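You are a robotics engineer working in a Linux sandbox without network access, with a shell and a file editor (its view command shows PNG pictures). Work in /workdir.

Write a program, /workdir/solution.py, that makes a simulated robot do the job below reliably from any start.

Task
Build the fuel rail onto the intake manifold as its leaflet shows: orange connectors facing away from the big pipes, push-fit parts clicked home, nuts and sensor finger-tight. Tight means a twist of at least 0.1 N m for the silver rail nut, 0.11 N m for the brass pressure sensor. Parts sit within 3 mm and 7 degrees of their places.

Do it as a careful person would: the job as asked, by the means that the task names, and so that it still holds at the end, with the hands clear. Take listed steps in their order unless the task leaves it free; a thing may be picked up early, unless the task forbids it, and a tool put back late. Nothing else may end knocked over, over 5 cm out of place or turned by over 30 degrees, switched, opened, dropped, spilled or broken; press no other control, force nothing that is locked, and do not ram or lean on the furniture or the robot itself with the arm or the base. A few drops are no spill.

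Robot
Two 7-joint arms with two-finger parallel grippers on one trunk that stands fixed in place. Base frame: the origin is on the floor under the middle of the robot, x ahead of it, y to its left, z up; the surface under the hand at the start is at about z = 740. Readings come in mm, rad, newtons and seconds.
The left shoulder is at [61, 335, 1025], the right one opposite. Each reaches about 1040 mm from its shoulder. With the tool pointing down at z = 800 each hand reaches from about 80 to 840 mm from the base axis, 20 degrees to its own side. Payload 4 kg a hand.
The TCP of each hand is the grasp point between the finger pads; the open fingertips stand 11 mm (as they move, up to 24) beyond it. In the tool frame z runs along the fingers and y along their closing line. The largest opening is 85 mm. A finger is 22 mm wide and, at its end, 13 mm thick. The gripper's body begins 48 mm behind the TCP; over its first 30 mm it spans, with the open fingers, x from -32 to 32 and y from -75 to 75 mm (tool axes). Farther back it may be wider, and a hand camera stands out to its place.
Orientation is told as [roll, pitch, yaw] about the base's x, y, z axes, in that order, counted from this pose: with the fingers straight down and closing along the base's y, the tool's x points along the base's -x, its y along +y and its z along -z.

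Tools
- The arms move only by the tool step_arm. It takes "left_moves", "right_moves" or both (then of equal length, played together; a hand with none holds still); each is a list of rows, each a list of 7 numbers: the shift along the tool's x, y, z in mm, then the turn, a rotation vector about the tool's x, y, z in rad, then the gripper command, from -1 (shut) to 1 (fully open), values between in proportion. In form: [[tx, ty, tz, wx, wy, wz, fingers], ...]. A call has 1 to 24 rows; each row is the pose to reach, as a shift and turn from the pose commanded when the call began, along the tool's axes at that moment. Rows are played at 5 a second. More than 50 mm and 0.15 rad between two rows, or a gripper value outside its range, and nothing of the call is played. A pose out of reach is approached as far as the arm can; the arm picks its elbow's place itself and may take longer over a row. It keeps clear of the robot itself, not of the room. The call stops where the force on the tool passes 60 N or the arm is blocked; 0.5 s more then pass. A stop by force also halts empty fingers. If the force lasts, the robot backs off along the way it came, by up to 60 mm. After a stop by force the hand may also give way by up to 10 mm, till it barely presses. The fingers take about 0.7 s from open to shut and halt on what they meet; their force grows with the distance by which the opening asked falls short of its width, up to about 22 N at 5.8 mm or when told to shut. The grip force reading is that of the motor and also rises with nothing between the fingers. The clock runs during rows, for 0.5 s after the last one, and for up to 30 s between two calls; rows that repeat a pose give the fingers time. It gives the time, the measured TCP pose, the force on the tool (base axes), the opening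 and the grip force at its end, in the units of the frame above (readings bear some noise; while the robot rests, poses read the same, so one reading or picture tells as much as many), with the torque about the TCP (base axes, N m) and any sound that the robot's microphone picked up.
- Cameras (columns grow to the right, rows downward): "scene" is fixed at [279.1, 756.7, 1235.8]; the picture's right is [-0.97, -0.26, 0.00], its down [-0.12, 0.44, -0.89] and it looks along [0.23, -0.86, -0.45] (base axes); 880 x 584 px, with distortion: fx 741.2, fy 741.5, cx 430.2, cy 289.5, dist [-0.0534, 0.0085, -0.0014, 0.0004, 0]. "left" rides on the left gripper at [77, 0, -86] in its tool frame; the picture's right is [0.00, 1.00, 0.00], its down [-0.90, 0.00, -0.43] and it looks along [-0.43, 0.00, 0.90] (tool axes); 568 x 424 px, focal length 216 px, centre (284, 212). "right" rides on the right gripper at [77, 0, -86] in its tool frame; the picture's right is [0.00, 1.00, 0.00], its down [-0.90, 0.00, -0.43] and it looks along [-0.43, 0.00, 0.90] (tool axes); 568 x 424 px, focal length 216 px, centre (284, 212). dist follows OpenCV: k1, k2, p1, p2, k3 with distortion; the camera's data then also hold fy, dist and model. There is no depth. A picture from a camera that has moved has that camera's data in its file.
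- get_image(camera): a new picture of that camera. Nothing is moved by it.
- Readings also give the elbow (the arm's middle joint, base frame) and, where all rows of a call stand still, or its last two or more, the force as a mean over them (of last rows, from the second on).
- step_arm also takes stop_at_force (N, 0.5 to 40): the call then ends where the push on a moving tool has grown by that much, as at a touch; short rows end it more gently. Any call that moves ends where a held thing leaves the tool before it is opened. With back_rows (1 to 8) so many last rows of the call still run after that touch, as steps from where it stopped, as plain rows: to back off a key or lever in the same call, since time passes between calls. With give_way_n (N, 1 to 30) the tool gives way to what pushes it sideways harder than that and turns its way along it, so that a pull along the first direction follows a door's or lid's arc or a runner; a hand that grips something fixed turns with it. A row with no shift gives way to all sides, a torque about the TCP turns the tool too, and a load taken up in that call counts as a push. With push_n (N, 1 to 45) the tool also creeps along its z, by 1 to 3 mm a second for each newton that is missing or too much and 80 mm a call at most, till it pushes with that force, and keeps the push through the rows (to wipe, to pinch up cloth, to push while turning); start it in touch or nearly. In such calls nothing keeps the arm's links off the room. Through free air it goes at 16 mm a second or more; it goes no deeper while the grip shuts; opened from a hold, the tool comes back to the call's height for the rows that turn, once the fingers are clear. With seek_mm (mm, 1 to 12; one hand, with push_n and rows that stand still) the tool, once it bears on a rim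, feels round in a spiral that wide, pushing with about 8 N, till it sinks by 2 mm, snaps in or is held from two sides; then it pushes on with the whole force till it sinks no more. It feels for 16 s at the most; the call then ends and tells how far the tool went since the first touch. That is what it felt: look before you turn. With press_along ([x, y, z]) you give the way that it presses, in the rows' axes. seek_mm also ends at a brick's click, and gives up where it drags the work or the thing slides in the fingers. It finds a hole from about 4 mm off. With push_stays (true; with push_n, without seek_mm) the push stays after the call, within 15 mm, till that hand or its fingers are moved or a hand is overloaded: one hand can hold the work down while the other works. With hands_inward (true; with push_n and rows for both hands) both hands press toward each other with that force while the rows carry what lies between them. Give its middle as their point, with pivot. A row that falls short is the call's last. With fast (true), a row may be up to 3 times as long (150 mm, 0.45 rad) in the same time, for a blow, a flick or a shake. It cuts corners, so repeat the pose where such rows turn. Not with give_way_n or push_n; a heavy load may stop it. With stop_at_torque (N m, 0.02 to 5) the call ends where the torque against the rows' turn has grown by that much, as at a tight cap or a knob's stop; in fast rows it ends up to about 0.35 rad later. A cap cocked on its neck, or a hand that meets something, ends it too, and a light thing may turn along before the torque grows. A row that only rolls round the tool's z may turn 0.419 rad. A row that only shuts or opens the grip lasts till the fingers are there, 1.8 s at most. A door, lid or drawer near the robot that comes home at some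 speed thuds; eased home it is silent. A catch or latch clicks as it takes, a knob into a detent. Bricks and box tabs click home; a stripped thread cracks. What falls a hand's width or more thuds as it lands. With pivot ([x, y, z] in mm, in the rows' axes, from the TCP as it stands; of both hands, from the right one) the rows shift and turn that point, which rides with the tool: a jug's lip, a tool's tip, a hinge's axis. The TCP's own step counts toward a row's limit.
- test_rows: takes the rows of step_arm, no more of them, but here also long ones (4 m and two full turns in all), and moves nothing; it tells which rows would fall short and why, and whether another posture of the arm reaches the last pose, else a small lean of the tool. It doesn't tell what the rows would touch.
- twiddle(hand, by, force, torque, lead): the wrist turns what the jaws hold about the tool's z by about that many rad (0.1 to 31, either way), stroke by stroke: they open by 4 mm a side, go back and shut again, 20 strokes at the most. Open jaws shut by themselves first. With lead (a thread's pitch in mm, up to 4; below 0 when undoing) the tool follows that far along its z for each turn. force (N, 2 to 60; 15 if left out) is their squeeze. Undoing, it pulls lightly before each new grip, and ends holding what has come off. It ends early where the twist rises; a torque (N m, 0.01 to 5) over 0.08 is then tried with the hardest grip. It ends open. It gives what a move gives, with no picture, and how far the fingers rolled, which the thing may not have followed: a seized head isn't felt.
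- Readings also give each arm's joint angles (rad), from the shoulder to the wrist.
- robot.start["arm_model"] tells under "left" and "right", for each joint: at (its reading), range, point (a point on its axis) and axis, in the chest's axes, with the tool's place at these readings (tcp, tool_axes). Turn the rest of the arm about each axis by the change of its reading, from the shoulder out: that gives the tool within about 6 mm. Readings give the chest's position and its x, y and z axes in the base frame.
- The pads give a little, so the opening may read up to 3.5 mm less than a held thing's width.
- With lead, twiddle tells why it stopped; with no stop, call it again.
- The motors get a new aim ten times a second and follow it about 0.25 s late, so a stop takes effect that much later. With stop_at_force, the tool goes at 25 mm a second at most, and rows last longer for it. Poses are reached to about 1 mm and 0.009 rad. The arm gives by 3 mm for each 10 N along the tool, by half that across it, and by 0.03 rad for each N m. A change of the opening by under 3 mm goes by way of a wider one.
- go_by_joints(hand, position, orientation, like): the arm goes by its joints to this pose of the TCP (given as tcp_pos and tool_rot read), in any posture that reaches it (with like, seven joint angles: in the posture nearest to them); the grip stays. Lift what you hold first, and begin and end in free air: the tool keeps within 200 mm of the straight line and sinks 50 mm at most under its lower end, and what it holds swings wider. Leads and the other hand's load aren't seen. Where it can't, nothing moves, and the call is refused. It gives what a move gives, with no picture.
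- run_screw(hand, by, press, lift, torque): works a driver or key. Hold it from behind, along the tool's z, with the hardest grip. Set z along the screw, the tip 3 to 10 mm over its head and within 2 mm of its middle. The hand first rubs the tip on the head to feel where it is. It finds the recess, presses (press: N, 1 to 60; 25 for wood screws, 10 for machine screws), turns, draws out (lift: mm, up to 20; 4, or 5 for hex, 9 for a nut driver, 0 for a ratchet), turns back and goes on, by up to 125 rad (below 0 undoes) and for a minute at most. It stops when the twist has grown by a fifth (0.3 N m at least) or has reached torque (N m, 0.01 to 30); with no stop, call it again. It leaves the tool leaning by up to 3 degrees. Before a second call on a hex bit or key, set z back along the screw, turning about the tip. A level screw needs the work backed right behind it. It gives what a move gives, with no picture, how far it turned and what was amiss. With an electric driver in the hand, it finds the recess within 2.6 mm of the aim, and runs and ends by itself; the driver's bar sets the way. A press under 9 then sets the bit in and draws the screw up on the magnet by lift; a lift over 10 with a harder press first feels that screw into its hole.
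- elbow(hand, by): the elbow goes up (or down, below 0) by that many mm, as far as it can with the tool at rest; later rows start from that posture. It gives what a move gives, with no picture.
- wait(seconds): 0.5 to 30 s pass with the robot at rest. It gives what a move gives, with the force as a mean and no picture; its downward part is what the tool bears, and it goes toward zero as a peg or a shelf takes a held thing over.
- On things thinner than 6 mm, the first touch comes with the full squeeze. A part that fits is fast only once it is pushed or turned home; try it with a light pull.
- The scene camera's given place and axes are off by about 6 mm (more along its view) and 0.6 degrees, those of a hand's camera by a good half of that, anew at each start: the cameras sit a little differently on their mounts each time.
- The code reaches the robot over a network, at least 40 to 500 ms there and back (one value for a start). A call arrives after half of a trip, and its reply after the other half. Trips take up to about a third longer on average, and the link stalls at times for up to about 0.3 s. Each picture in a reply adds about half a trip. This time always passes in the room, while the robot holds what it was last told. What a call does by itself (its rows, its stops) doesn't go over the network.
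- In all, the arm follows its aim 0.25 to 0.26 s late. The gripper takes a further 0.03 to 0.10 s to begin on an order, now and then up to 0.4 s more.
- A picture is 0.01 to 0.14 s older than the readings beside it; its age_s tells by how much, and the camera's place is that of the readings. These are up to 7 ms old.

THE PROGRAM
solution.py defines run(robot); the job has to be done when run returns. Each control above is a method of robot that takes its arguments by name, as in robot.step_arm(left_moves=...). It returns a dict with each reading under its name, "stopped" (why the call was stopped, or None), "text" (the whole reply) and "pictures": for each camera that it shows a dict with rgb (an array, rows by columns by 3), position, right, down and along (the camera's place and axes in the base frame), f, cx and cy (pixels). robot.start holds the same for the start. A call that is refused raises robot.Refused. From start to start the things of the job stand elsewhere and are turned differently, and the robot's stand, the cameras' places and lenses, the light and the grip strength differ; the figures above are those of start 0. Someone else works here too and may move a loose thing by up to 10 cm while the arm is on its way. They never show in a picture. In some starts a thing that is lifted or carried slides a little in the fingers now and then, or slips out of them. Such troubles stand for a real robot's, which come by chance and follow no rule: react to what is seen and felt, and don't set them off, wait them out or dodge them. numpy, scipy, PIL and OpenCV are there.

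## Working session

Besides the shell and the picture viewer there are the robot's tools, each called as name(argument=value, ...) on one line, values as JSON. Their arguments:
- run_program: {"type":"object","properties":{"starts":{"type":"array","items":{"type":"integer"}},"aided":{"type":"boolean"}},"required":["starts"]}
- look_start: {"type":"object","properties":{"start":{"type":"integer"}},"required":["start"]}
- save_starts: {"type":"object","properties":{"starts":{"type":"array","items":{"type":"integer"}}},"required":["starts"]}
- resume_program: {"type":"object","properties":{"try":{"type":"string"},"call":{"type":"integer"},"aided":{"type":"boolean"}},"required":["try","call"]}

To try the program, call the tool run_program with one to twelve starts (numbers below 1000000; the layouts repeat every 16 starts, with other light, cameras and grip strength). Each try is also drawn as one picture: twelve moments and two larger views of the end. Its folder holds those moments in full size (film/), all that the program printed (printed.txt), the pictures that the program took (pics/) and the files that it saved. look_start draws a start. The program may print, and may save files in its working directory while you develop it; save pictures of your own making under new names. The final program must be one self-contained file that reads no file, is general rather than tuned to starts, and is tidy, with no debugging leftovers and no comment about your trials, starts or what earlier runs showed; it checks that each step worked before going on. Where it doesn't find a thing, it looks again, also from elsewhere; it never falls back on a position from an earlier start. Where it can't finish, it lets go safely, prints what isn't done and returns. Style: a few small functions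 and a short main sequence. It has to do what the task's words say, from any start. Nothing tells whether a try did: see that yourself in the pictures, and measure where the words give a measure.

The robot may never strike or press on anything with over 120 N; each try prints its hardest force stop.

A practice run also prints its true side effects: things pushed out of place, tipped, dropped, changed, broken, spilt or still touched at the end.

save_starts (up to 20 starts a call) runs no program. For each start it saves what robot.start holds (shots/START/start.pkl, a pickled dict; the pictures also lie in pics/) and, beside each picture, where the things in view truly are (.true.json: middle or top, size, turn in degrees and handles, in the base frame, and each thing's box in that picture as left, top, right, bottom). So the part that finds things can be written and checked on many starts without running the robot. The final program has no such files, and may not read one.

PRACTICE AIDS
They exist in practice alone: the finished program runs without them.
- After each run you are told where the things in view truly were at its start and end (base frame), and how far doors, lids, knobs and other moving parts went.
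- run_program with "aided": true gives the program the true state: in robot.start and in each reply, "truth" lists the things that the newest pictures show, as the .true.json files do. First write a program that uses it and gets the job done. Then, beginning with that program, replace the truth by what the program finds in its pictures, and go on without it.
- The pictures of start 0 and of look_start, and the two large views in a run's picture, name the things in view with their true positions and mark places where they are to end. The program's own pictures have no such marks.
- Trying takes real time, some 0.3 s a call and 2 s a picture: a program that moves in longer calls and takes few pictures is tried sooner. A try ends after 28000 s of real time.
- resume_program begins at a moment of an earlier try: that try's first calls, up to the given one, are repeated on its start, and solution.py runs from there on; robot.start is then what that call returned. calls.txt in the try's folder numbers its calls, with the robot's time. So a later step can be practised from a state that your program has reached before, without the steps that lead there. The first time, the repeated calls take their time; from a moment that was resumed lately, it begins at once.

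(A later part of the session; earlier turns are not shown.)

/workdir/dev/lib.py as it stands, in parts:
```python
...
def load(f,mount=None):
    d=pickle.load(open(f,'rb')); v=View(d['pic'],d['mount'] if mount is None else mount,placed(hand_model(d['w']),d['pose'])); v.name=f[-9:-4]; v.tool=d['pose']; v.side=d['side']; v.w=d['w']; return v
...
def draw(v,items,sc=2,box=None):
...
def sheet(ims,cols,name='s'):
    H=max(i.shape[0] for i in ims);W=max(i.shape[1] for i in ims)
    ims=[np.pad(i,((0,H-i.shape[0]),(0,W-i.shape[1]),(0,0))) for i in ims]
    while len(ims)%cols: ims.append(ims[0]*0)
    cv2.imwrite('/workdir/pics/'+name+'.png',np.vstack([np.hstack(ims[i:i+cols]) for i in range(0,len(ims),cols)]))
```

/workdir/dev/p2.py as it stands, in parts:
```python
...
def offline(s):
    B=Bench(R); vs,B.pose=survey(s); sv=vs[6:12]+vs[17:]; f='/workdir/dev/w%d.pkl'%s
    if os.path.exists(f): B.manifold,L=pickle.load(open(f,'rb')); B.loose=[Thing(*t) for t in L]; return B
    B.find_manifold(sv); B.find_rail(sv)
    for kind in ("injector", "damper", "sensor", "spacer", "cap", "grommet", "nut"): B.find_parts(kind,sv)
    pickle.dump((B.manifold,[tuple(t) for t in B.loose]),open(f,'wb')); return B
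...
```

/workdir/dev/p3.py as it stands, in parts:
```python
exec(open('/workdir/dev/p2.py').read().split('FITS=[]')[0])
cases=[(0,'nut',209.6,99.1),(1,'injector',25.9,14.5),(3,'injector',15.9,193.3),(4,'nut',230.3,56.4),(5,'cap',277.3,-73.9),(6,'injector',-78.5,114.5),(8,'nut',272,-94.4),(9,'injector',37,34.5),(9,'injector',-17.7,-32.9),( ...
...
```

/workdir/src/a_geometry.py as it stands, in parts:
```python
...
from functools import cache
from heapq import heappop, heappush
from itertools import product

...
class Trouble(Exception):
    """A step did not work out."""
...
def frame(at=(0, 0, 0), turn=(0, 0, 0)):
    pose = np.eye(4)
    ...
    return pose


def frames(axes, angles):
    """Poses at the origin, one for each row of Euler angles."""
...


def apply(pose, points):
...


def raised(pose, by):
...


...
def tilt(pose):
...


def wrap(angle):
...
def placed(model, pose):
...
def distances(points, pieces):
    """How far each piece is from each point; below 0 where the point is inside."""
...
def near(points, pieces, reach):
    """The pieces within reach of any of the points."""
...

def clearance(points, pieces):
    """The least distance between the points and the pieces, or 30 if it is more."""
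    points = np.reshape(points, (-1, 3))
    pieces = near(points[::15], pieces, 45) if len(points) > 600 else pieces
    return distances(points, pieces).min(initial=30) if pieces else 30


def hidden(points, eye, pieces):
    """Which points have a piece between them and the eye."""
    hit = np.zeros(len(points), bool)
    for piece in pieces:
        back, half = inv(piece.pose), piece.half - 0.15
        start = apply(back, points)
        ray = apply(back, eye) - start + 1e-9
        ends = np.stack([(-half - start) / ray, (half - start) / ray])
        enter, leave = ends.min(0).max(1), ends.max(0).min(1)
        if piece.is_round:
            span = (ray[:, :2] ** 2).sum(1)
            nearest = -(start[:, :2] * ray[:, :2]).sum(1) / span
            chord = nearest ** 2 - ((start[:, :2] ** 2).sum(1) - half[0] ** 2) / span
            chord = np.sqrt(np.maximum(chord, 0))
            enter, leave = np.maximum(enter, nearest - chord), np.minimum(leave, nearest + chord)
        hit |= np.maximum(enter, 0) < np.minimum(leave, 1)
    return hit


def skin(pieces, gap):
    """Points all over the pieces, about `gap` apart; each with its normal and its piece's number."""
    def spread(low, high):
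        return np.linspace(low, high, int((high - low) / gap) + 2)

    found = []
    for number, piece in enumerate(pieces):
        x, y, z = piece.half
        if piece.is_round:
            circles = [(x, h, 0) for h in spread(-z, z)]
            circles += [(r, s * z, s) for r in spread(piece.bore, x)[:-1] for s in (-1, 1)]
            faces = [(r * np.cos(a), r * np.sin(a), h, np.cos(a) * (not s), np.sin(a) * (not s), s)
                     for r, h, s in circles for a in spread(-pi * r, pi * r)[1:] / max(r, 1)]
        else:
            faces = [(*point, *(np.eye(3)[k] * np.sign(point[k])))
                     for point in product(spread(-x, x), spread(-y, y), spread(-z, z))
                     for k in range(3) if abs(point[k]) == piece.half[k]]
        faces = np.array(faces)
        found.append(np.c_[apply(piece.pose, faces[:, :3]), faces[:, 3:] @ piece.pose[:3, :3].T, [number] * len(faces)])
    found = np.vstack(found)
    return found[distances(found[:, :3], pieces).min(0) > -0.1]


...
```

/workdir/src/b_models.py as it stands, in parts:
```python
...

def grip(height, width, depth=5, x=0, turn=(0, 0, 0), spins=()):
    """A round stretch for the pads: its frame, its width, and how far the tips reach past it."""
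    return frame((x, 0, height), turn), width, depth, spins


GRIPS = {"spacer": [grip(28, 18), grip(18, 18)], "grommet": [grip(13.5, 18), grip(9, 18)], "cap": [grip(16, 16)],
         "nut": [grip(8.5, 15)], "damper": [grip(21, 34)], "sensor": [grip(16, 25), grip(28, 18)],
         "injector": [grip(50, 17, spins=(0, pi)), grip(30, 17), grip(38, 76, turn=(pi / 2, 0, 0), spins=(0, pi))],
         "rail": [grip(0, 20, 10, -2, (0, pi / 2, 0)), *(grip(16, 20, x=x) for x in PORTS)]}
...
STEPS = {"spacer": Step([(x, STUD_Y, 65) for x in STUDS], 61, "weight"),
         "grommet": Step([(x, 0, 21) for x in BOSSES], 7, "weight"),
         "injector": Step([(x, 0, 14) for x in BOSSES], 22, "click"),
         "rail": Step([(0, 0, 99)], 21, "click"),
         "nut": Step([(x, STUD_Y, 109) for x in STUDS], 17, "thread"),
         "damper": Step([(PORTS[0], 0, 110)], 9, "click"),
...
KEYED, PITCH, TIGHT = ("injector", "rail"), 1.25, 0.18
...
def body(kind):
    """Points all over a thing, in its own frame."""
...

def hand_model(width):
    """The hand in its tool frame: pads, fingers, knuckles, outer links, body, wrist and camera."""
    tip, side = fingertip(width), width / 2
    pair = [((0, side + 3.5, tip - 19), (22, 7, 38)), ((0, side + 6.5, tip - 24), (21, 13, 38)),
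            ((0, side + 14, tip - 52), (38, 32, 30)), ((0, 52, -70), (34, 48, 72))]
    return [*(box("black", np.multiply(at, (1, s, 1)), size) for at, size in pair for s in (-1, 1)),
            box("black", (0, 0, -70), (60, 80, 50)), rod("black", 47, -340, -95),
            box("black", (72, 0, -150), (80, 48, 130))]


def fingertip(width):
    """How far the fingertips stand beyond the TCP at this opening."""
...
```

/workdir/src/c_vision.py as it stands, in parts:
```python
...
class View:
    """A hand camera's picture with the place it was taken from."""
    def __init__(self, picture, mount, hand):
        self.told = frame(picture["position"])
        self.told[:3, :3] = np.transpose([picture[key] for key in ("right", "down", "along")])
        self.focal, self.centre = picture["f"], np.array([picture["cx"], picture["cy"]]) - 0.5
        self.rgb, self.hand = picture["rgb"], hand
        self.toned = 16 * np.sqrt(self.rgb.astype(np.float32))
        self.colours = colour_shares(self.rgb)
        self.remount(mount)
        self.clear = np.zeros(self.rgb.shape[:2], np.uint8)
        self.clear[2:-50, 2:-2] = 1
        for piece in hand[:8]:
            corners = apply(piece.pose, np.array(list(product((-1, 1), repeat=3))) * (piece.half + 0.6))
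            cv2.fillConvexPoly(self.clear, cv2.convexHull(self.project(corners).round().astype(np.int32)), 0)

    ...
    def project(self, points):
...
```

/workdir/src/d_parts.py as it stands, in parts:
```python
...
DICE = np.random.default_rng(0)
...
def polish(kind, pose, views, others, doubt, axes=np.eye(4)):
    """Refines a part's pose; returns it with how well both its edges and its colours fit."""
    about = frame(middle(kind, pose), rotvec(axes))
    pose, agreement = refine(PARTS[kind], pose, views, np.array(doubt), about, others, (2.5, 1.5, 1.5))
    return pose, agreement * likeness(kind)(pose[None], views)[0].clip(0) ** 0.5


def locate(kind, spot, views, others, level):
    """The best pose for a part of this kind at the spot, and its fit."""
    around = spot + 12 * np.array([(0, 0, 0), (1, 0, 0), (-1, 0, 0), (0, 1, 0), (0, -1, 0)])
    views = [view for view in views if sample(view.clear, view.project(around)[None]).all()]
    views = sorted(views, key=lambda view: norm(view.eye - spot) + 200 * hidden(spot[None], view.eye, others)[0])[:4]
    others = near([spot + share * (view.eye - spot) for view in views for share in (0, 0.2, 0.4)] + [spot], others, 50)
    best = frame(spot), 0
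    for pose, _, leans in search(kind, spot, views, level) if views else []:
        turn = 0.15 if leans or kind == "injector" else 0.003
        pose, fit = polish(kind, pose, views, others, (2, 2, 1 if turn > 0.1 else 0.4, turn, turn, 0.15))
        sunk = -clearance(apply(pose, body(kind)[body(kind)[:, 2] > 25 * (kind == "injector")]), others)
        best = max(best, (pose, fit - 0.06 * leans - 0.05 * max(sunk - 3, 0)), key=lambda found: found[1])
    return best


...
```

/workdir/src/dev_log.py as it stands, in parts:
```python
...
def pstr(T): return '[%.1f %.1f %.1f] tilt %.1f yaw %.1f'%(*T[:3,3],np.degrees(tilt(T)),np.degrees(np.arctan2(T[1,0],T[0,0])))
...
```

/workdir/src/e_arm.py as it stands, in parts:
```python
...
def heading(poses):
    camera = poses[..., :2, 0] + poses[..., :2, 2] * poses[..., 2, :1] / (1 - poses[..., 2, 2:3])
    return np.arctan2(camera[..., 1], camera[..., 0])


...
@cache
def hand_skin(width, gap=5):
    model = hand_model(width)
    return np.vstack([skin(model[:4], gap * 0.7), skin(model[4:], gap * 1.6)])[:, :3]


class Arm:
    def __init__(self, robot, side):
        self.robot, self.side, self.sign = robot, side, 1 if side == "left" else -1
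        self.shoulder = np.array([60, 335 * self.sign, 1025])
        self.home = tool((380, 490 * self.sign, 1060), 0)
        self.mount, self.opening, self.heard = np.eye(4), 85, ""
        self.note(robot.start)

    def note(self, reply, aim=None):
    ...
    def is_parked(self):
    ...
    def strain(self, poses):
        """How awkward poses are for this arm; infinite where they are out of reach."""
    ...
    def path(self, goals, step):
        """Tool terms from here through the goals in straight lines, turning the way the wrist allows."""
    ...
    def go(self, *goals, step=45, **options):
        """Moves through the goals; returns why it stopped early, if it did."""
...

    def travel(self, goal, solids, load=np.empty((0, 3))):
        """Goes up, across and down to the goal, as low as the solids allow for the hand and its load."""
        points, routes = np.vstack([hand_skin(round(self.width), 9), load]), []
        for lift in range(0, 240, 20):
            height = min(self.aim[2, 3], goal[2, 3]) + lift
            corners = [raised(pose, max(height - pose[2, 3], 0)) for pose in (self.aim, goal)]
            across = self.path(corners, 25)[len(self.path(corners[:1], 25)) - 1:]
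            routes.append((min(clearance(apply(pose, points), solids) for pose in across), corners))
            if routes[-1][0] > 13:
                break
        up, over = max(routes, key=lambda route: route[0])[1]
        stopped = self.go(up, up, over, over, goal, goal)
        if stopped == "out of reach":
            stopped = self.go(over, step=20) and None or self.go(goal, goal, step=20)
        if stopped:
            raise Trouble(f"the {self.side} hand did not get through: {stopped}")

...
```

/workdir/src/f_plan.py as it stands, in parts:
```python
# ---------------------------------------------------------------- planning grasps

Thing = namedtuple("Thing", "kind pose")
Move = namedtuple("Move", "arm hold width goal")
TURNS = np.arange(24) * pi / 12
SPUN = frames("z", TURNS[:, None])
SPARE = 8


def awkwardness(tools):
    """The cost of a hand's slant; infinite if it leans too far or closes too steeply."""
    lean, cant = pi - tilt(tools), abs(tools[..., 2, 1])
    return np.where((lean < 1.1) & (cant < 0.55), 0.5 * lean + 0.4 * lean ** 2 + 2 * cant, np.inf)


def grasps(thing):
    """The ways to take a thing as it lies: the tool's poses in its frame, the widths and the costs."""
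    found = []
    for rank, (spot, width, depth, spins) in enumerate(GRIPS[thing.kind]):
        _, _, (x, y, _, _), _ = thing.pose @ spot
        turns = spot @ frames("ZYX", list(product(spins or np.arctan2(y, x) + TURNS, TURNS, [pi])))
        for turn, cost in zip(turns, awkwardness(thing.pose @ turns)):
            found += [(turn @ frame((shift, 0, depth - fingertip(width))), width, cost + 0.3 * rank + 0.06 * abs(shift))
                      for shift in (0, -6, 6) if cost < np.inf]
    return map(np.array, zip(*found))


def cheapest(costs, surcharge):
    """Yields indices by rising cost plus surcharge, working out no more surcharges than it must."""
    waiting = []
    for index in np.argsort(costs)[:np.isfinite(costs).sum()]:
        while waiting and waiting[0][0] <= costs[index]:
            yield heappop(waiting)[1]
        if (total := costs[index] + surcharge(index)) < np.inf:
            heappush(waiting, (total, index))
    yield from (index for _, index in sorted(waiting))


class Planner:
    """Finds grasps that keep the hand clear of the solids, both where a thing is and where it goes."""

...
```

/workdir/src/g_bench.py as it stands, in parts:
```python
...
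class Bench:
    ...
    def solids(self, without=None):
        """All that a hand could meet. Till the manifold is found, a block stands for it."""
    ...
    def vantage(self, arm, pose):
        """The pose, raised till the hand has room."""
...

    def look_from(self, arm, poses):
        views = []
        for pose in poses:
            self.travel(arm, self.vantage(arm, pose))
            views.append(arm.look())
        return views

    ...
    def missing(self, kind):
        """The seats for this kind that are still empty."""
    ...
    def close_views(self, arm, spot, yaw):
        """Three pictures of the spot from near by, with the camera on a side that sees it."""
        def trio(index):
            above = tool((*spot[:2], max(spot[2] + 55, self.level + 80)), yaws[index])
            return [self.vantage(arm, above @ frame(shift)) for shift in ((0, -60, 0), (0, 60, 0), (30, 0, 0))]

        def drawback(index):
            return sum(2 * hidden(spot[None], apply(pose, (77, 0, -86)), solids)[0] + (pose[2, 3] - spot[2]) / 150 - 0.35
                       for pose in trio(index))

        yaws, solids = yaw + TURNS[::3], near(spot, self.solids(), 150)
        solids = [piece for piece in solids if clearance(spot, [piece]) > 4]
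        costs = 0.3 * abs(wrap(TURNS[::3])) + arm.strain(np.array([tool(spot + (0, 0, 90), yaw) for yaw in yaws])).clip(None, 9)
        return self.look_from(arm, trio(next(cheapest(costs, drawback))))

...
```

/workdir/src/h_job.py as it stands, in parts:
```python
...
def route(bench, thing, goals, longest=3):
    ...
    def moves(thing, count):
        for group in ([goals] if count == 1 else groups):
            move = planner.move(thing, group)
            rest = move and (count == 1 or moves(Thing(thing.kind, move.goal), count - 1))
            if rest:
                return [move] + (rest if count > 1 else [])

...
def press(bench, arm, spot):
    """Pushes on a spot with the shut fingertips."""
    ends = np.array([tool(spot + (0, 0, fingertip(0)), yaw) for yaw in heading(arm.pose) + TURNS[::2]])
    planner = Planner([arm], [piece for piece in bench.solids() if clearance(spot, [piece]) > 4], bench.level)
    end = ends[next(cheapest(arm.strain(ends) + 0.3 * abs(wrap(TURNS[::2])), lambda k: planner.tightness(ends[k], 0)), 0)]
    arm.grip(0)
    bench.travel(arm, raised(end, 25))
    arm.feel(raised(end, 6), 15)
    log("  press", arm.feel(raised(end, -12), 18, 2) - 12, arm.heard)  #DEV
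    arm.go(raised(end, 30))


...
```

View /workdir/pics/s.png

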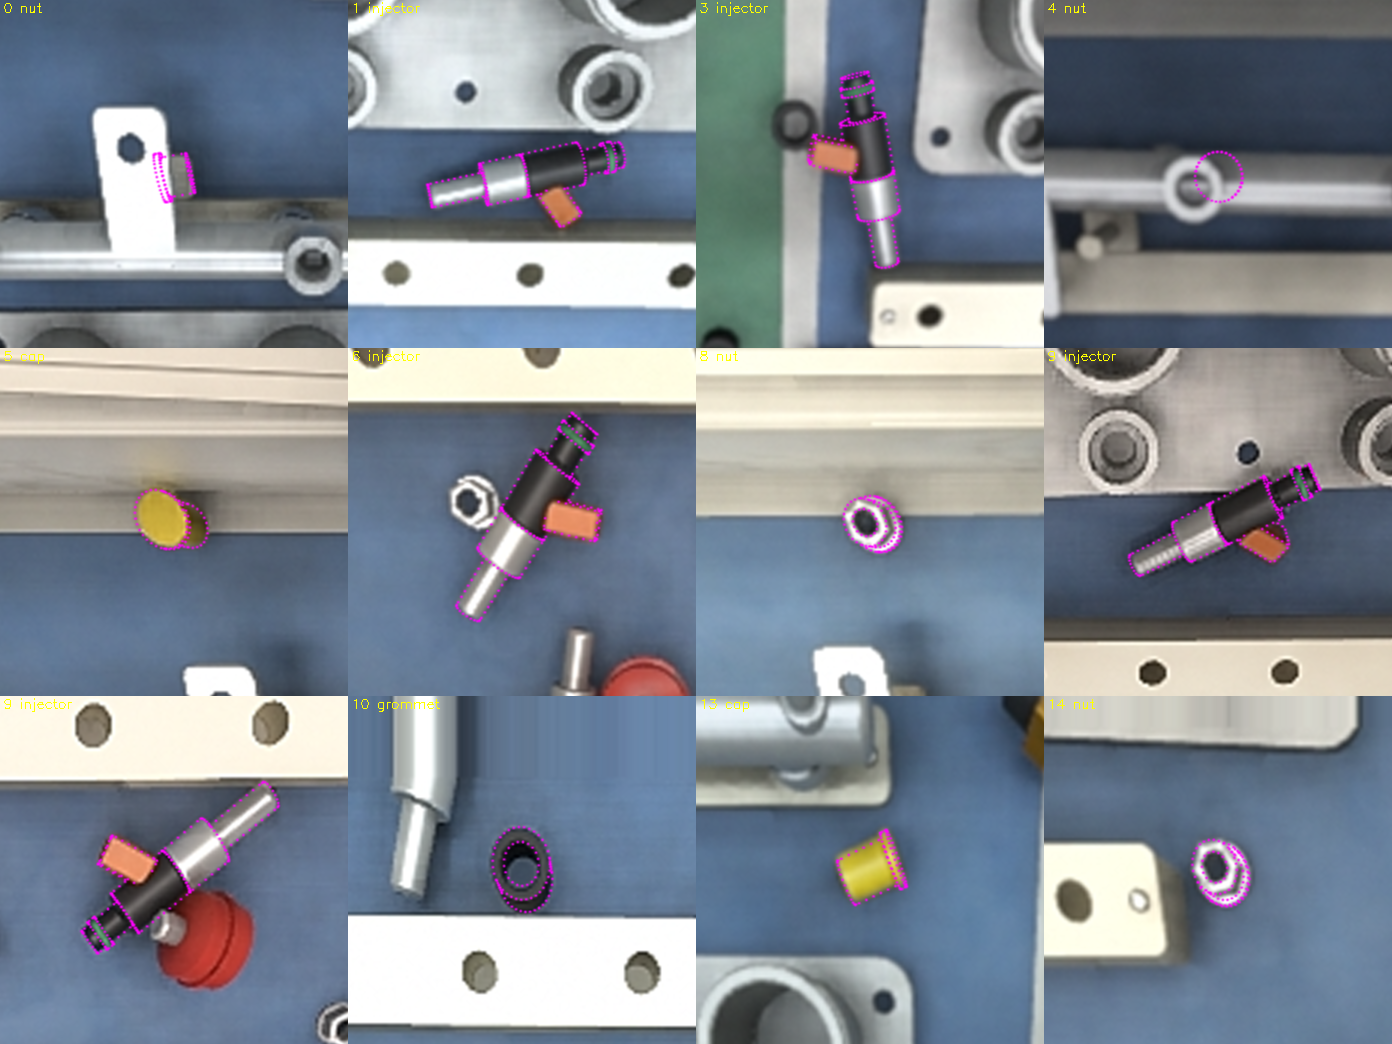

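```bash
cd /workdir; cat > dev/p4.py <<'E'
exec(open('/workdir/dev/p2.py').read().split('FITS=[]')[0])
cases=[(1,'injector',25.9,14.5),(3,'injector',15.9,193.3),(5,'cap',277.3,-73.9),(6,'injector',-78.5,114.5),(8,'nut',272,-94.4),(9,'injector',37,34.5),(9,'injector',-17.7,-32.9),(10,'grommet',29.3,65.2),(13,'cap',157.5,-152),(14,'nut',11.8,-125.2)]
for s,kind,x,y in cases:
    B=offline(s)
    p=apply(B.pose,(x,y,0)); t=min((t for t in B.loose if t.kind==kind),key=lambda t:norm(t.pose[:2,3]-p[:2]))
    order=list(STEPS); B.loose=[o for o in B.loose if order.index(o.kind)>=order.index(kind)]
    for k in order[:order.index(kind)]: B.fitted+=[Thing(k,q) for q in B.missing(k)]
    sol=B.solids(t); H,W,C=grasps(t); res=[]
    for h,w,c in zip(H,W,C):
        pose=t.pose@h; pts=apply(pose,hand_skin(w+SPARE))
        g=min(clearance(pts,sol),pts[:,2].min()-B.level)
        pin=clearance(apply(inv(h),body(kind)),hand_model(w))
        res.append((min(g,pin+2),g,pin,w,c,np.degrees(pi-tilt(pose)),min(float(a.strain(pose)) for a in B.arms),pts[:,2].min()-B.level))
    res=np.array(res); res=res[np.argsort(-res[:,0])]
    print(s,kind,len(res),'ok',((res[:,1]>.4)&(res[:,2]>-.7)&(res[:,6]<9)&(res[:,7]>.7)).sum(),'manifold',pstr(inv(B.pose)@B.manifold)); print(np.round(res[:4],1))
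E
python3 dev/p4.py
```

```text
1 injector 354 ok 0 manifold [71.2 2.9 -0.4] tilt 0.0 yaw -90.1
[[-0.9 -0.9  0.  76.   1.   1.8  0.3  4.9]
 [-0.9 -0.9  0.  76.   1.   1.8  0.1  4.9]
 [-1.9 -1.9  0.  76.   1.2 16.6  0.   3.7]
 [-1.9 -1.9  0.  76.   1.2 16.6  0.2  3.7]]
3 injector 354 ok 0 manifold [71.1 2.7 -0.3] tilt 0.1 yaw -90.0
[[-0.7 -0.7 -0.4 17.   1.3 45.9  0.3  1.1]
 [-0.7 -0.7 -0.4 17.   1.3 45.9  0.2  1.1]
 [-1.  -1.   0.1 17.   0.8 14.1  0.   2.2]
 [-1.  -1.   0.1 17.   0.8 14.1  inf  2.2]]
5 cap 648 ok 0 manifold [70.7 3.2 -0.8] tilt 0.1 yaw -90.0
[[-1.3 -1.3  0.  16.   0.7 30.   0.1  3.4]
 [-1.4 -1.4  0.  16.   1.  45.   0.   0.7]
 [-1.4 -1.4  0.  16.   0.7 30.   0.   3.4]
 [-1.7 -1.7  0.  16.   0.5 15.   0.4  7.1]]
6 injector 354 ok 0 manifold [119.1 3.9 -0.2] tilt 0.1 yaw 83.2
[[-2.1 -2.1 -2.7 17.   1.3 15.   0.3 -1.2]
 [-2.1 -2.1  0.1 17.   1.  15.   0.1 -1.3]
 [-2.1 -2.1 -2.7 17.   1.3 15.   0.  -1.2]
 [-2.1 -2.1  0.1 17.   1.  15.   0.3 -1.3]]
8 nut 648 ok 0 manifold [132.0 -46.9 -0.2] tilt 0.0 yaw 91.7
[[-0.8 -0.8 -0.6 15.   0.4 30.   0.  -0.8]
 [-1.9 -1.9 -0.3 15.   0.4 30.   0.  -0.8]
 [-3.8 -3.8 -0.6 15.   0.7 30.   0.  -3.8]
 [-3.8 -3.8 -0.6 15.   0.7 30.   0.  -3.8]]
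9 injector 342 ok 0 manifold [85.0 -7.6 -1.0] tilt 0.0 yaw -88.9
[[-0.6 -0.6  0.1 17.   1.3 15.   0.1 -0.6]
 [-0.6 -0.6  0.1 17.   1.3 15.   0.  -0.6]
 [-0.9 -0.9 -0.  17.   1.  15.   0.  -0.9]
 [-0.9 -0.9 -0.  17.   1.  15.   0.1 -0.9]]
9 injector 354 ok 0 manifold [85.0 -7.6 -1.0] tilt 0.0 yaw -88.9
[[-6.2 -6.2  0.  17.   2.  30.   0.2 -6.2]
 [-6.2 -6.2  0.  17.   2.  30.   0.  -6.2]
 [-6.6 -6.6  0.1 17.   1.2 33.4  0.1 -6.6]
 [-6.6 -6.6  0.1 17.   1.2 33.4  0.1 -6.6]]
10 grommet 1296 ok 0 manifold [79.3 -3.1 -0.4] tilt 0.1 yaw -87.9
[[-1.4 -1.4  0.3 18.   0.   0.   0.3  9.1]
 [-1.4 -1.4  0.3 18.   0.3  0.   0.3  4.6]
 [-1.5 -1.5  0.3 18.   0.5 15.   0.2  7.9]
 [-1.5 -1.5  0.3 18.   0.5 15.   0.   7.9]]
13 cap 240 ok 0 manifold [67.8 12.0 -0.1] tilt 0.0 yaw -90.6
[[-1.3 -1.3  0.  16.   0.   4.   0.2  2.1]
 [-1.4 -1.4  0.  16.   0.4  4.   0.2  1.7]
 [-1.5 -1.5  0.  16.   0.4  4.   0.2  2.5]
 [-1.5 -1.5  0.  16.   0.6 19.   0.1  1.5]]
14 nut 648 ok 0 manifold [65.6 10.5 -0.2] tilt 0.1 yaw -92.0
[[-1.1 -1.1 -0.3 15.   1.  45.   0.2  1.6]
 [-1.2 -1.2  0.2 15.   0.5 15.   0.2 -0.5]
 [-1.2 -1.2  0.2 15.   0.5 15.   0.2 -0.5]
 [-1.7 -1.7 -0.4 15.   0.4 30.   inf -1.1]]
```

```bash
cd /workdir; ls runs; ls runs/*/pics 2>/dev/null | grep -c scene; ls runs/*/pics/*scene*.png | grep -v 000_ | head -30; cat dev/x3.py | head -40
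```

```text
002_start1
003_start0
004_start0
005_start0
005_start1
005_start2
006_start0
007_start0
008_start0
009_start0
009_start1
009_start2
009_start3
009_start4
009_start5
009_start6
009_start7
010_start10
010_start11
010_start12
010_start13
010_start14
010_start15
010_start8
010_start9
011_start0
012_start0
013_start0
014_start0
015_start0
016_start0
017_start0
017_start5
64
runs/003_start0/pics/016_scene.png
def run(robot):
    L,R=Arm(robot,'left'),Arm(robot,'right'); ARMS.extend([L,R])
    R.go(tool((380,-480,1060),0)); L.go(tool((480,120,950),-.5))
    # calibration views for the left
    for k,(p,h,l) in enumerate([((400,50,900),0,(0,0)),((440,130,900),-1.57,(0,0)),((440,0,900),1.4,(0,0)),((480,60,900),0,(-.4,0)),((400,60,910),0,(.35,0))]):
        L.go(tool(p,h,l)); L.look('cL%d'%k)
    L.go(tool((400,250,1000),0))
    for k,(p,h,l) in enumerate([((400,0,900),0,(0,0)),((440,100,900),-1.3,(0,0)),((440,-40,900),1.57,(0,0)),((480,20,900),0,(-.4,0)),((400,20,910),0,(.35,0))]):
        R.go(tool(p,h,l)); R.look('cR%d'%k)
    R.go(tool((400,-480,1030),0))
    # touch the table with shut fingers
    def present(tag,hs=(0,1.57)):
        L.go(shifted(L.pose,(0,0,100)),tool((430,60,1000),0))
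        for k,h in enumerate(hs):
            L.go(tool((430,60,1000),h))
            for j,(d,z) in enumerate([(100,955)] if tag!='hand' else [(170,1020)]):
                T=tool((0,0,0),1.57,(0,-1.1)); T=shifted(T,np.array([430,60-d,z+25])-apply(T,np.array([77,0,-86.])))
                T=tool((0,0,0),0,(0,-1.45)); T=shifted(T,np.array([430+15,60-d,z])-apply(T,np.array([77,0,-86.])))
                if tag=='hand': T=shifted(T,(30,0,0))
                if k==0: R.go(shifted(T,(0,-100,0)),T)
                R.look(f'{tag}{k}')
        R.go(shifted(R.pose,(0,-150,0)),tool((400,-480,1030),0))
    for tag,x,y,z,h,w in [('spacer',362,-83,775,0,32),('damper',368,144,762,-1.2,48),('cap',478,-6,756,0,30),('nut',381,-201,751,0,30),('sensor',330,-221,776,0,34),('inj',360,101,749,1.57-.035,32)]:
        L.grip(w); T=tool((x,y,z-6+24),h); L.travel(shifted(T,(0,0,40))); L.go(T); L.settle(T); L.grip(0); log(tag); T=L.pose
        present(tag,(0,1.3)); L.look(tag+'own')
        L.travel(shifted(T,(0,0,20))); L.go(shifted(T,(0,0,-3)),stop_at_force=4); L.grip(w); L.go(shifted(T,(0,0,60)))
```

```bash
cd /workdir; ls runs/006_start0 runs/007_start0 runs/008_start0 | head -120 | tr '\n' ' '; python3 - <<'E'
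import pickle,glob
for f in sorted(glob.glob('/workdir/runs/00[678]_start0/*.pkl'))[:60:10]:
    d=pickle.load(open(f,'rb')); print(f,list(d.keys()))
E
```

```text
runs/006_start0: cL0.pkl cL1.pkl cL2.pkl cL3.pkl cL4.pkl cR0.pkl cR1.pkl cR2.pkl cR3.pkl cR4.pkl calls.txt film film.png grommet0.pkl grommet1.pkl grommetown.pkl hand0.pkl hand1.pkl log.txt pics printed.txt solution.py  runs/007_start0: cL0.pkl cL1.pkl cL2.pkl cL3.pkl cL4.pkl cR0.pkl cR1.pkl cR2.pkl cR3.pkl cR4.pkl calls.txt cap0.pkl cap1.pkl capown.pkl damper0.pkl damper1.pkl damperown.pkl film film.png inj0.pkl inj1.pkl injown.pkl log.txt nut0.pkl nut1.pkl nutown.pkl pics printed.txt sensor0.pkl sensor1.pkl sensorown.pkl solution.py spacer0.pkl spacer1.pkl spacerown.pkl  runs/008_start0: calls.txt film film.png g0.pkl g0b.pkl g1.pkl g1b.pkl g2.pkl g2b.pkl g3.pkl g3b.pkl log.txt pics printed.txt s0.pkl solution.py /workdir/runs/006_start0/cL0.pkl ['pic', 'pose', 'truth', 'w', 'other']
/workdir/runs/006_start0/grommet0.pkl ['pic', 'pose', 'truth', 'w', 'other']
/workdir/runs/007_start0/cR0.pkl ['pic', 'pose', 'truth', 'w', 'other']
/workdir/runs/007_start0/damperown.pkl ['pic', 'pose', 'truth', 'w', 'other']
/workdir/runs/007_start0/spacer0.pkl ['pic', 'pose', 'truth', 'w', 'other']
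/workdir/runs/008_start0/g3b.pkl ['pic', 'pose', 'truth', 'w', 'other']
```

```bash
cd /workdir; cat > dev/h1.py <<'E'
exec(open('/workdir/dev/lib.py').read())
ims=[]
for n in ('006_start0/hand0','006_start0/hand1','007_start0/nut0','007_start0/nut1'):
    d=pickle.load(open('runs/%s.pkl'%n,'rb')); o=d['other']; print(type(o), d['w'])
    T=o if isinstance(o,np.ndarray) else o[0]
    v=View(d['pic'],np.eye(4),placed(hand_model(85),d['pose'])); v.name=n
    w=0 if 'hand' in n else 15
    ims.append(draw(v,[placed(hand_model(w),T)],2.2,(apply(T,(0,0,-45)),150)))
sheet(ims,2)
E
python3 dev/h1.py
```

```text
<class 'list'> 85.4
<class 'list'> 85.4
<class 'list'> 85.4
<class 'list'> 85.4
```

View /workdir/pics/s.png

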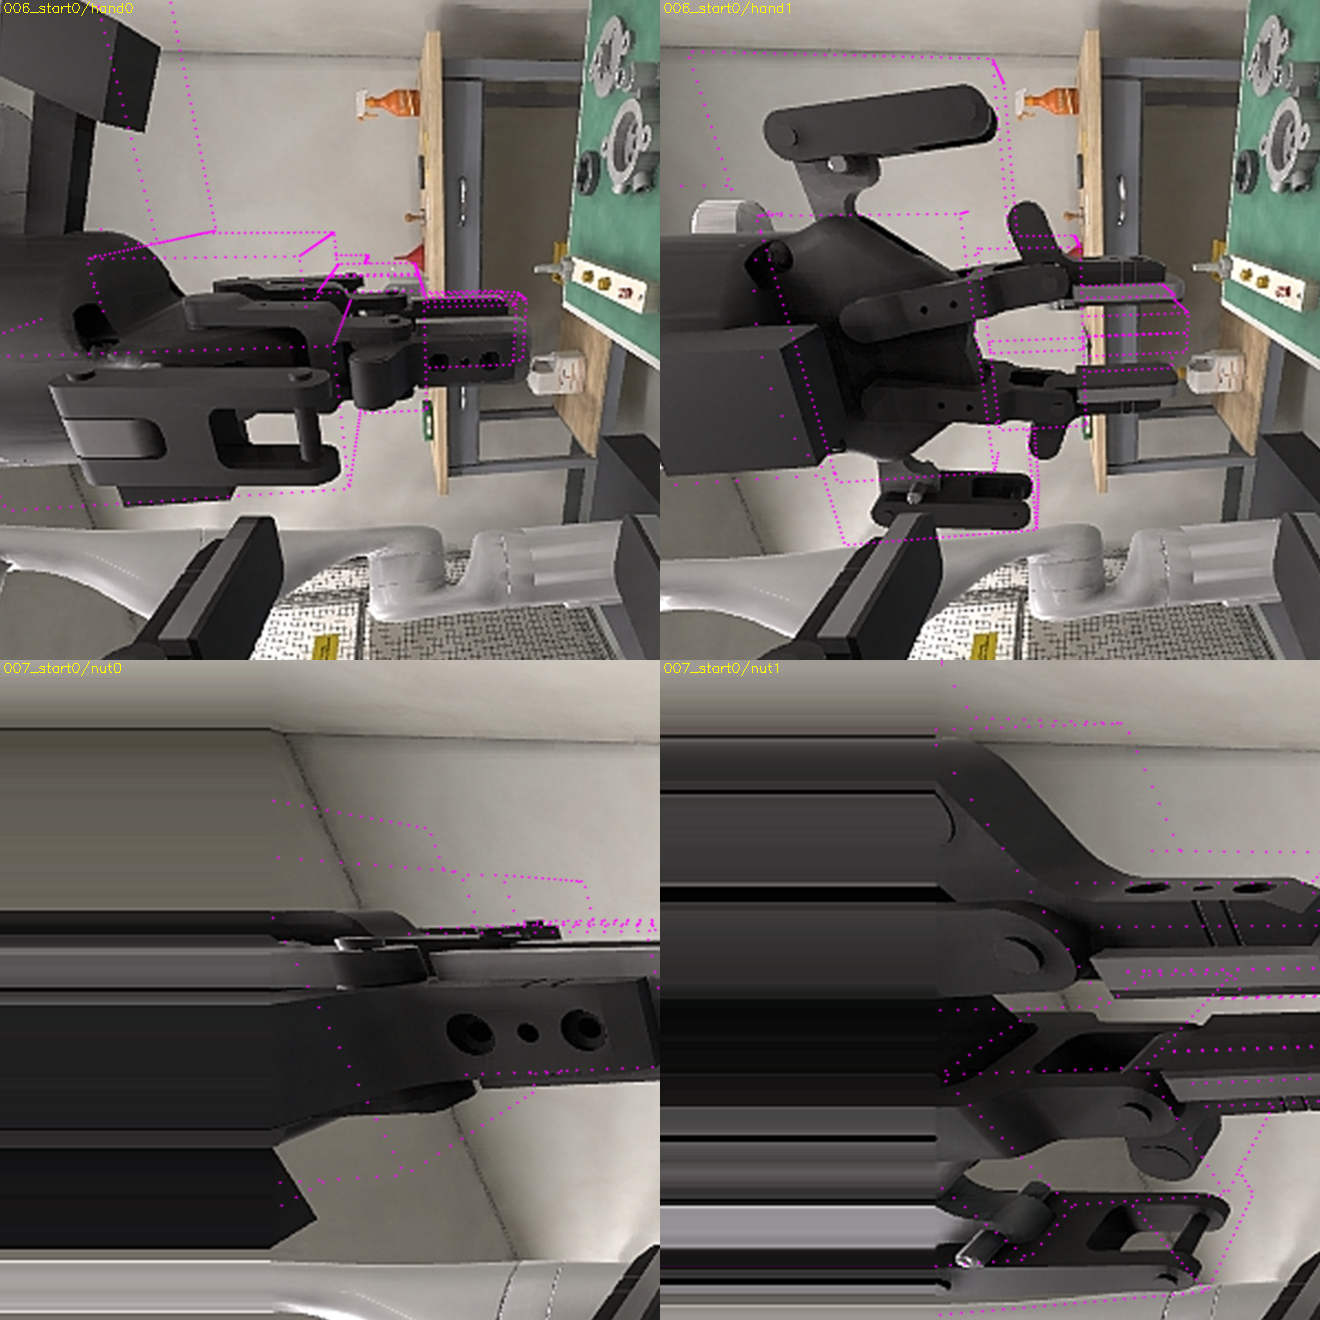

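```bash
cd /workdir; cp -r src src_v1; python3 - <<'E'
import re
def sub(f,a,b):
    s=open(f).read(); assert s.count(a)==1,(f,a,s.count(a)); open(f,'w').write(s.replace(a,b))
f='src/a_geometry.py'
s=open(f).read()
i=s.index('def clearance('); j=s.index('def skin(')
s=s[:i]+'''def clearance(points, pieces):
    """The least distance between the points and the pieces, or 30 if it is more."""
    return distances(points, pieces).min(initial=30) if pieces else 30


def corners(piece):
    return apply(piece.pose, np.array(list(product((-1, 1), repeat=3))) * piece.half)


def crossing(starts, rays, piece):
    """At what multiples of the rays they enter and leave the piece."""
    start, ray, half = apply(inv(piece.pose), starts), rays @ piece.pose[:3, :3] + 1e-9, piece.half - 0.15
    ends = np.stack([(-half - start) / ray, (half - start) / ray])
    enter, leave = ends.min(0).max(-1), ends.max(0).min(-1)
    if piece.is_round:
        span = (ray[..., :2] ** 2).sum(-1)
        nearest = -(start * ray)[..., :2].sum(-1) / span
        chord = np.sqrt((nearest ** 2 - ((start[..., :2] ** 2).sum(-1) - half[0] ** 2) / span).clip(0))
        enter, leave = np.maximum(enter, nearest - chord), np.minimum(leave, nearest + chord)
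    return enter, leave


def hidden(points, eye, pieces):
    """Which points have a piece between them and the eye."""
    hit = np.zeros(len(points), bool)
    for piece in pieces:
        enter, leave = crossing(points, eye - points, piece)
        hit |= np.maximum(enter, 0) < np.minimum(leave, 1)
    return hit


class Relief:
    """How high the solids stand over each mm of the bench, once grown by each of some margins."""

    def __init__(self, solids, level, margins):
        self.corner, self.size = np.array([100, -600]), np.array([800, 1200])
        heights = np.zeros(self.size, np.float32)
        for piece in solids:
            (x0, y0), (x1, y1) = np.sort(self.cells(corners(piece)), 0)[[0, -1]]
            feet = np.mgrid[x0:x1 + 1, y0:y1 + 1, :1].reshape(3, -1).T + (*self.corner, 0)
            enter, leave = crossing(feet, np.array([0, 0, 1]), piece)
            patch = heights[x0:x1 + 1, y0:y1 + 1]
            patch[:] = np.maximum(patch, (leave * (enter < leave)).reshape(patch.shape))
        discs = (np.uint8(np.hypot(*np.mgrid[-r:r + 1, -r:r + 1]) < r + 0.4) for r in margins)
        self.heights = np.dstack([cv2.dilate(heights, disc) + r for disc, r in zip(discs, margins)]).clip(level + 0.7)

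    def cells(self, points):
        return (points[:, :2] - self.corner + 0.5).astype(int).clip(0, self.size - 1)

    def lack(self, points):
        """For each margin, how far the points would have to rise to keep it."""
        x, y = self.cells(points).T
        return (self.heights[x, y] - points[:, 2:]).max(0)


'''+s[j:]
open(f,'w').write(s)
sub('src/c_vision.py','''            corners = apply(piece.pose, np.array(list(product((-1, 1), repeat=3))) * (piece.half + 0.6))
            cv2.fillConvexPoly(self.clear, cv2.convexHull(self.project(corners).round().astype(np.int32)), 0)''',
'''            pixels = self.project(corners(piece._replace(half=piece.half + 0.6)))
            cv2.fillConvexPoly(self.clear, cv2.convexHull(pixels.round().astype(np.int32)), 0)''')
sub('src/b_models.py','def hand_model(width)','@cache\ndef hand_model(width)')
sub('src/b_models.py','''         "injector": [grip(50, 17, spins=(0, pi)), grip(30, 17), grip(38, 76, turn=(pi / 2, 0, 0), spins=(0, pi))],''',
'''         "injector": [grip(50, 17, spins=(0, pi)), grip(30, 17), grip(38, 76, turn=(pi / 2, 0, 0), spins=(0, pi)),
                      grip(71, 12), grip(11, 10)],''')
f='src/e_arm.py'
sub(f,'(1 - poses[..., 2, 2:3])','(1.000001 - poses[..., 2, 2:3])')
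s=open(f).read()
i=s.index('def hand_skin('); j=s.index('class Arm')
s=s[:i]+'''def hand_skin(width):
    model = hand_model(width)
    return np.vstack([skin(model[:4], 2.5), skin(model[4:8], 5), skin(model[8:], 10)])[:, :3]


'''+s[j:]
i=s.index('    def travel('); j=s.index('    def grip(')
s=s[:i]+'''    def travel(self, goal, relief, load=np.empty((0, 3))):
        """Goes up, across and down to the goal, as low as the relief allows for the hand and its load."""
        points = np.vstack([hand_skin(round(self.width)), load])
        height = max(pose[2, 3] + relief.lack(apply(pose, points))[0] for pose in [self.aim, *self.path([goal], 15)])
        up, over = (raised(pose, max(height - pose[2, 3], 0)) for pose in (self.aim, goal))
        stopped = self.go(up, up, over, over, goal, goal)
        if stopped == "out of reach":
            self.go(over, step=20)
            stopped = self.go(goal, goal, step=20)
        if stopped:
            raise Trouble(f"the {self.side} hand did not get through: {stopped}")

'''+s[j:]
open(f,'w').write(s)
open('src/f_plan.py','w').write('''# ---------------------------------------------------------------- planning grasps

Thing = namedtuple("Thing", "kind pose")
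Move = namedtuple("Move", "arm hold width goal")
TURNS = np.arange(24) * pi / 12
SPUN = frames("z", TURNS[:, None])
SPARE = 8


def awkwardness(tools):
    """The cost of a hand's slant; infinite if it leans too far or closes too steeply."""
    lean, cant = pi - tilt(tools), abs(tools[..., 2, 1])
    return np.where((lean < 1.1) & (cant < 0.55), 0.5 * lean + 0.4 * lean ** 2 + 2 * cant, np.inf)


def grasps(thing, scatter):
    """Yields ways to take a thing, evenly spaced or scattered: the tool's pose in its frame, width, cost and rank."""
    for rank, (spot, width, depth, spins) in enumerate(GRIPS[thing.kind]):
        _, _, (x, y, _, _), _ = thing.pose @ spot
        terms = np.array(list(product(spins or np.arctan2(y, x) + TURNS, TURNS, [pi], (0, -6, 6), [0], [0])))
        terms += scatter * DICE.uniform(-1, 1, terms.shape) * [0.13 * (not spins), 0.13, 0, 2.5, 0, 3]
        holds = spot @ frames("ZYX", terms[:, :3])
        holds[:, :3, 3] += np.einsum("nij,nj->ni", holds[:, :3, :3], terms[:, 3:] + (0, 0, depth - fingertip(width)))
        costs = awkwardness(thing.pose @ holds) + 0.3 * rank + 0.06 * norm(terms[:, 3:], axis=1)
        yield from ((hold, width, cost, rank) for hold, cost in zip(holds, costs) if cost < np.inf)


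def cheapest(costs, surcharge):
    """The index with the least cost plus surcharge, or None; works out no more surcharges than it must."""
    best, least = None, np.inf
    for index in np.argsort(costs):
        if costs[index] >= least:
            break
        if (total := costs[index] + surcharge(index)) < least:
            best, least = index, total
    return best


class Planner:
    """Finds grasps that keep the hand clear of the solids, both where a thing is and where it goes."""

    def __init__(self, arms, solids, level):
        self.arms, self.relief, self.known = arms, Relief(solids, level, (0, 1, 2, 3, 5)), {}

    def tightness(self, pose, width):
        """The cost of the lack of room round the open hand; infinite if it would touch."""
        points = hand_skin(min(width + SPARE, 85))
        if self.relief.lack(apply(pose, points[::20]))[0] > 0:
            return np.inf
        return (np.inf, 1.5, 0.8, 0.4, 0.2, 0)[(self.relief.lack(apply(pose, points)) < 0).sum()]

    def picks(self, thing):
        """The grasps that have room where the thing lies; the fewer there are, the more are tried."""
        found = self.known.setdefault(thing.pose.tobytes(), [])
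        for scatter in [] if found else [0] + [1] * 12:
            for hold, width, cost, rank in grasps(thing, scatter):
                cost += self.tightness(thing.pose @ hold, width)
                if cost < np.inf and clearance(apply(inv(hold), body(thing.kind)), hand_model(width)[:6]) > -0.7:
                    found.append((hold, width, cost, rank))
            if len(found) > 60:
                break
        return found

    def move(self, thing, goals, is_last=False):
        """The easiest move of the thing to one of the goals, or None."""
        def place_cost(index):
            _, pick, goal = np.unravel_index(index, totals.shape)
            return self.tightness(ends[pick, goal], widths[pick])

        picks = [pick for pick in self.picks(thing) if not (is_last and thing.kind in KEYED and pick[3])]
        if not picks:
            return None
        holds, widths, costs, _ = map(np.array, zip(*picks))
        ends = np.array(goals) @ holds[:, None]
        totals = np.array([(costs + arm.strain(thing.pose @ holds) + 0.25 * arm.is_parked())[:, None]
                           + awkwardness(ends) + 0.5 * arm.strain(raised(ends, 30)) for arm in self.arms])
        best = cheapest(totals.ravel(), place_cost)
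        if best is not None:
            side, pick, goal = np.unravel_index(best, totals.shape)
            return Move(self.arms[side], holds[pick], widths[pick], goals[goal])


''')
sub('src/a_geometry.py','from heapq import heappop, heappush\n','')
f='src/g_bench.py'
s=open(f).read()
i=s.index('    def travel('); j=s.index('    def look_from(')
s=s[:i]+'''    def relief(self):
        """What the hands keep over on their way: all that is known, and room for unseen small parts."""
        return Relief(self.solids(), self.level + 40, [13])

    def travel(self, arm, goal, *load):
        """Parks the other arm, then takes this one to the goal."""
        relief = self.relief()
        for other in self.arms:
            if other is not arm and not other.is_parked():
                other.travel(other.home, relief)
        arm.travel(goal, relief, *load)

'''+s[j:]
s=s.replace('''        views = []
        for pose in poses:
            self.travel(arm, self.vantage(arm, pose))
''','''        """Pictures from the poses, each raised till the hand has room."""
        views, relief = [], self.relief()
        for pose in poses:
            self.travel(arm, arm.vantage(pose, relief))
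''')
s=s.replace("self.vantage(arm, above @ frame(shift))","arm.vantage(above @ frame(shift), relief)")
s=s.replace("yaws, solids = yaw + TURNS[::3], near(spot, self.solids(), 150)","yaws, relief, solids = yaw + TURNS[::3], self.relief(), near(spot, self.solids(), 150)")
s=s.replace("trio(next(cheapest(costs, drawback)))","trio(cheapest(costs, drawback))")
open(f,'w').write(s)
sub('src/e_arm.py','    def travel(','''    def vantage(self, pose, relief):
        """The pose, raised till the hand has room."""
        return raised(pose, max(relief.lack(apply(pose, hand_skin(round(self.width))))[0], 0))

    def travel(''')
f='src/h_job.py'
sub(f,'''        for group in ([goals] if count == 1 else groups):
            move = planner.move(thing, group)''','''        for group in ([goals] if count == 1 else groups):
            move = planner.move(thing, group, count == 1)''')
sub(f,"next(cheapest(arm.strain(ends) + 0.3 * abs(wrap(TURNS[::2])), lambda k: planner.tightness(ends[k], 0)), 0)","cheapest(arm.strain(ends) + 0.3 * abs(wrap(TURNS[::2])), lambda k: planner.tightness(ends[k], 0)) or 0")
f='src/d_parts.py'
sub(f,'''others, (2.5, 1.5, 1.5))
''','''others, (2.5, 1.5, 1.5))
    if kind in ("spacer", "grommet") and pose[2, 2] < 0:
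        pose = pose @ frame((0, 0, body(kind)[:, 2].max()), (pi, 0, 0))
''')
sub(f,'''        sunk = -clearance(apply(pose, body(kind)[body(kind)[:, 2] > 25 * (kind == "injector")]), others)
        best = max(best, (pose, fit - 0.06 * leans - 0.05 * max(sunk - 3, 0)), key=lambda found: found[1])''',
'''        points = apply(pose, body(kind)[body(kind)[:, 2] > 25 * (kind == "injector")])
        sunk, covered = -clearance(points, others), hidden(points, spot + (0, 0, 1000), others).mean()
        best = max(best, (pose, fit - 0.06 * leans - 0.05 * max(sunk - 2, 0) - 0.3 * covered), key=lambda found: found[1])''')
E
cat > dev/p4.py <<'E'
exec(open('/workdir/dev/p2.py').read().split('FITS=[]')[0])
cases=[(1,'injector',25.9,14.5),(3,'injector',15.9,193.3),(5,'cap',277.3,-73.9),(6,'injector',-78.5,114.5),(8,'nut',272,-94.4),(9,'injector',37,34.5),(9,'injector',-17.7,-32.9),(10,'grommet',29.3,65.2),(13,'cap',157.5,-152),(14,'nut',11.8,-125.2)]
for s,kind,x,y in cases:
    B=offline(s)
    p=apply(B.pose,(x,y,0)); t=min((t for t in B.loose if t.kind==kind),key=lambda t:norm(t.pose[:2,3]-p[:2]))
    order=list(STEPS); 
    for stage in ('now','then'):
        if stage=='then':
            B.loose=[o for o in B.loose if order.index(o.kind)>=order.index(kind)]
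            for k in order[:order.index(kind)]: B.fitted+=[Thing(k,q) for q in B.missing(k)]
        t0=time.time(); P=Planner(B.arms,B.solids(t),B.level); t1=time.time(); pk=sorted(P.picks(t),key=lambda p:p[2])
        print(s,kind,stage,len(pk),'%.1f %.1fs'%(t1-t0,time.time()-t1),[(int(w),round(float(c),1),int(180-np.degrees(tilt(t.pose@h))),P.tightness(t.pose@h,w)) for h,w,c,r in pk[:3]])
E
python3 dev/p4.py
```

```text
1 injector now 6 0.3 2.5s [(76, 1.8, 1, 0.8), (76, 1.8, 2, 0.8), (76, 2.0, 6, 0.8)]
1 injector then 10 0.3 1.7s [(76, 1.9, 6, 0.8), (76, 2.0, 3, 0.8), (76, 2.0, 6, 0.8)]
3 injector now 32 0.3 3.2s [(17, 1.8, 9, 0.8), (17, 2.0, 19, 0.8), (10, 2.0, 0, 0.8)]
3 injector then 70 0.3 2.5s [(12, 1.4, 7, 0.2), (12, 1.5, 5, 0.2), (12, 1.6, 4, 0.2)]
5 cap now 11 0.4 1.8s [(16, 1.3, 15, 0.8), (16, 1.4, 15, 0.8), (16, 1.4, 14, 0.8)]
5 cap then 15 0.3 1.5s [(16, 0.9, 15, 0.2), (16, 0.9, 10, 0.4), (16, 1.4, 15, 0.8)]
6 injector now 63 0.3 2.1s [(10, 1.5, 3, 0.2), (10, 1.6, 0, 0), (10, 1.6, 0, 0)]
6 injector then 63 0.3 1.9s [(10, 1.5, 6, 0.2), (10, 1.6, 0, 0), (10, 1.6, 0, 0)]
8 nut now 4 0.4 2.0s [(15, 1.3, 11, 0.8), (15, 1.9, 12, 1.5), (15, 1.9, 13, 1.5)]
8 nut then 1 0.3 1.5s [(15, 1.0, 29, 0.4)]
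9 injector now 74 0.3 1.3s [(12, 1.1, 3, 0.2), (12, 1.2, 1, 0), (12, 1.2, 11, 0.2)]
9 injector then 67 0.4 1.4s [(12, 1.1, 3, 0.2), (12, 1.2, 11, 0.2), (12, 1.2, 11, 0.2)]
9 injector now 61 0.3 2.5s [(12, 1.3, 0, 0), (12, 1.3, 0, 0), (12, 1.3, 2, 0)]
9 injector then 64 0.4 2.6s [(12, 1.3, 0, 0), (12, 1.3, 0, 0), (12, 1.4, 5, 0)]
10 grommet now 1 0.3 3.7s [(18, 2.4, 34, 1.5)]
10 grommet then 0 0.3 3.6s []
13 cap now 0 0.4 0.7s []
13 cap then 5 0.3 1.0s [(16, 1.9, 7, 1.5), (16, 2.1, 5, 1.5), (16, 2.5, 17, 1.5)]
14 nut now 72 0.3 0.5s [(15, 0.0, 0, 0), (15, 0.0, 0, 0), (15, 0.1, 5, 0)]
14 nut then 1 0.3 1.7s [(15, 2.7, 55, 1.5)]
```

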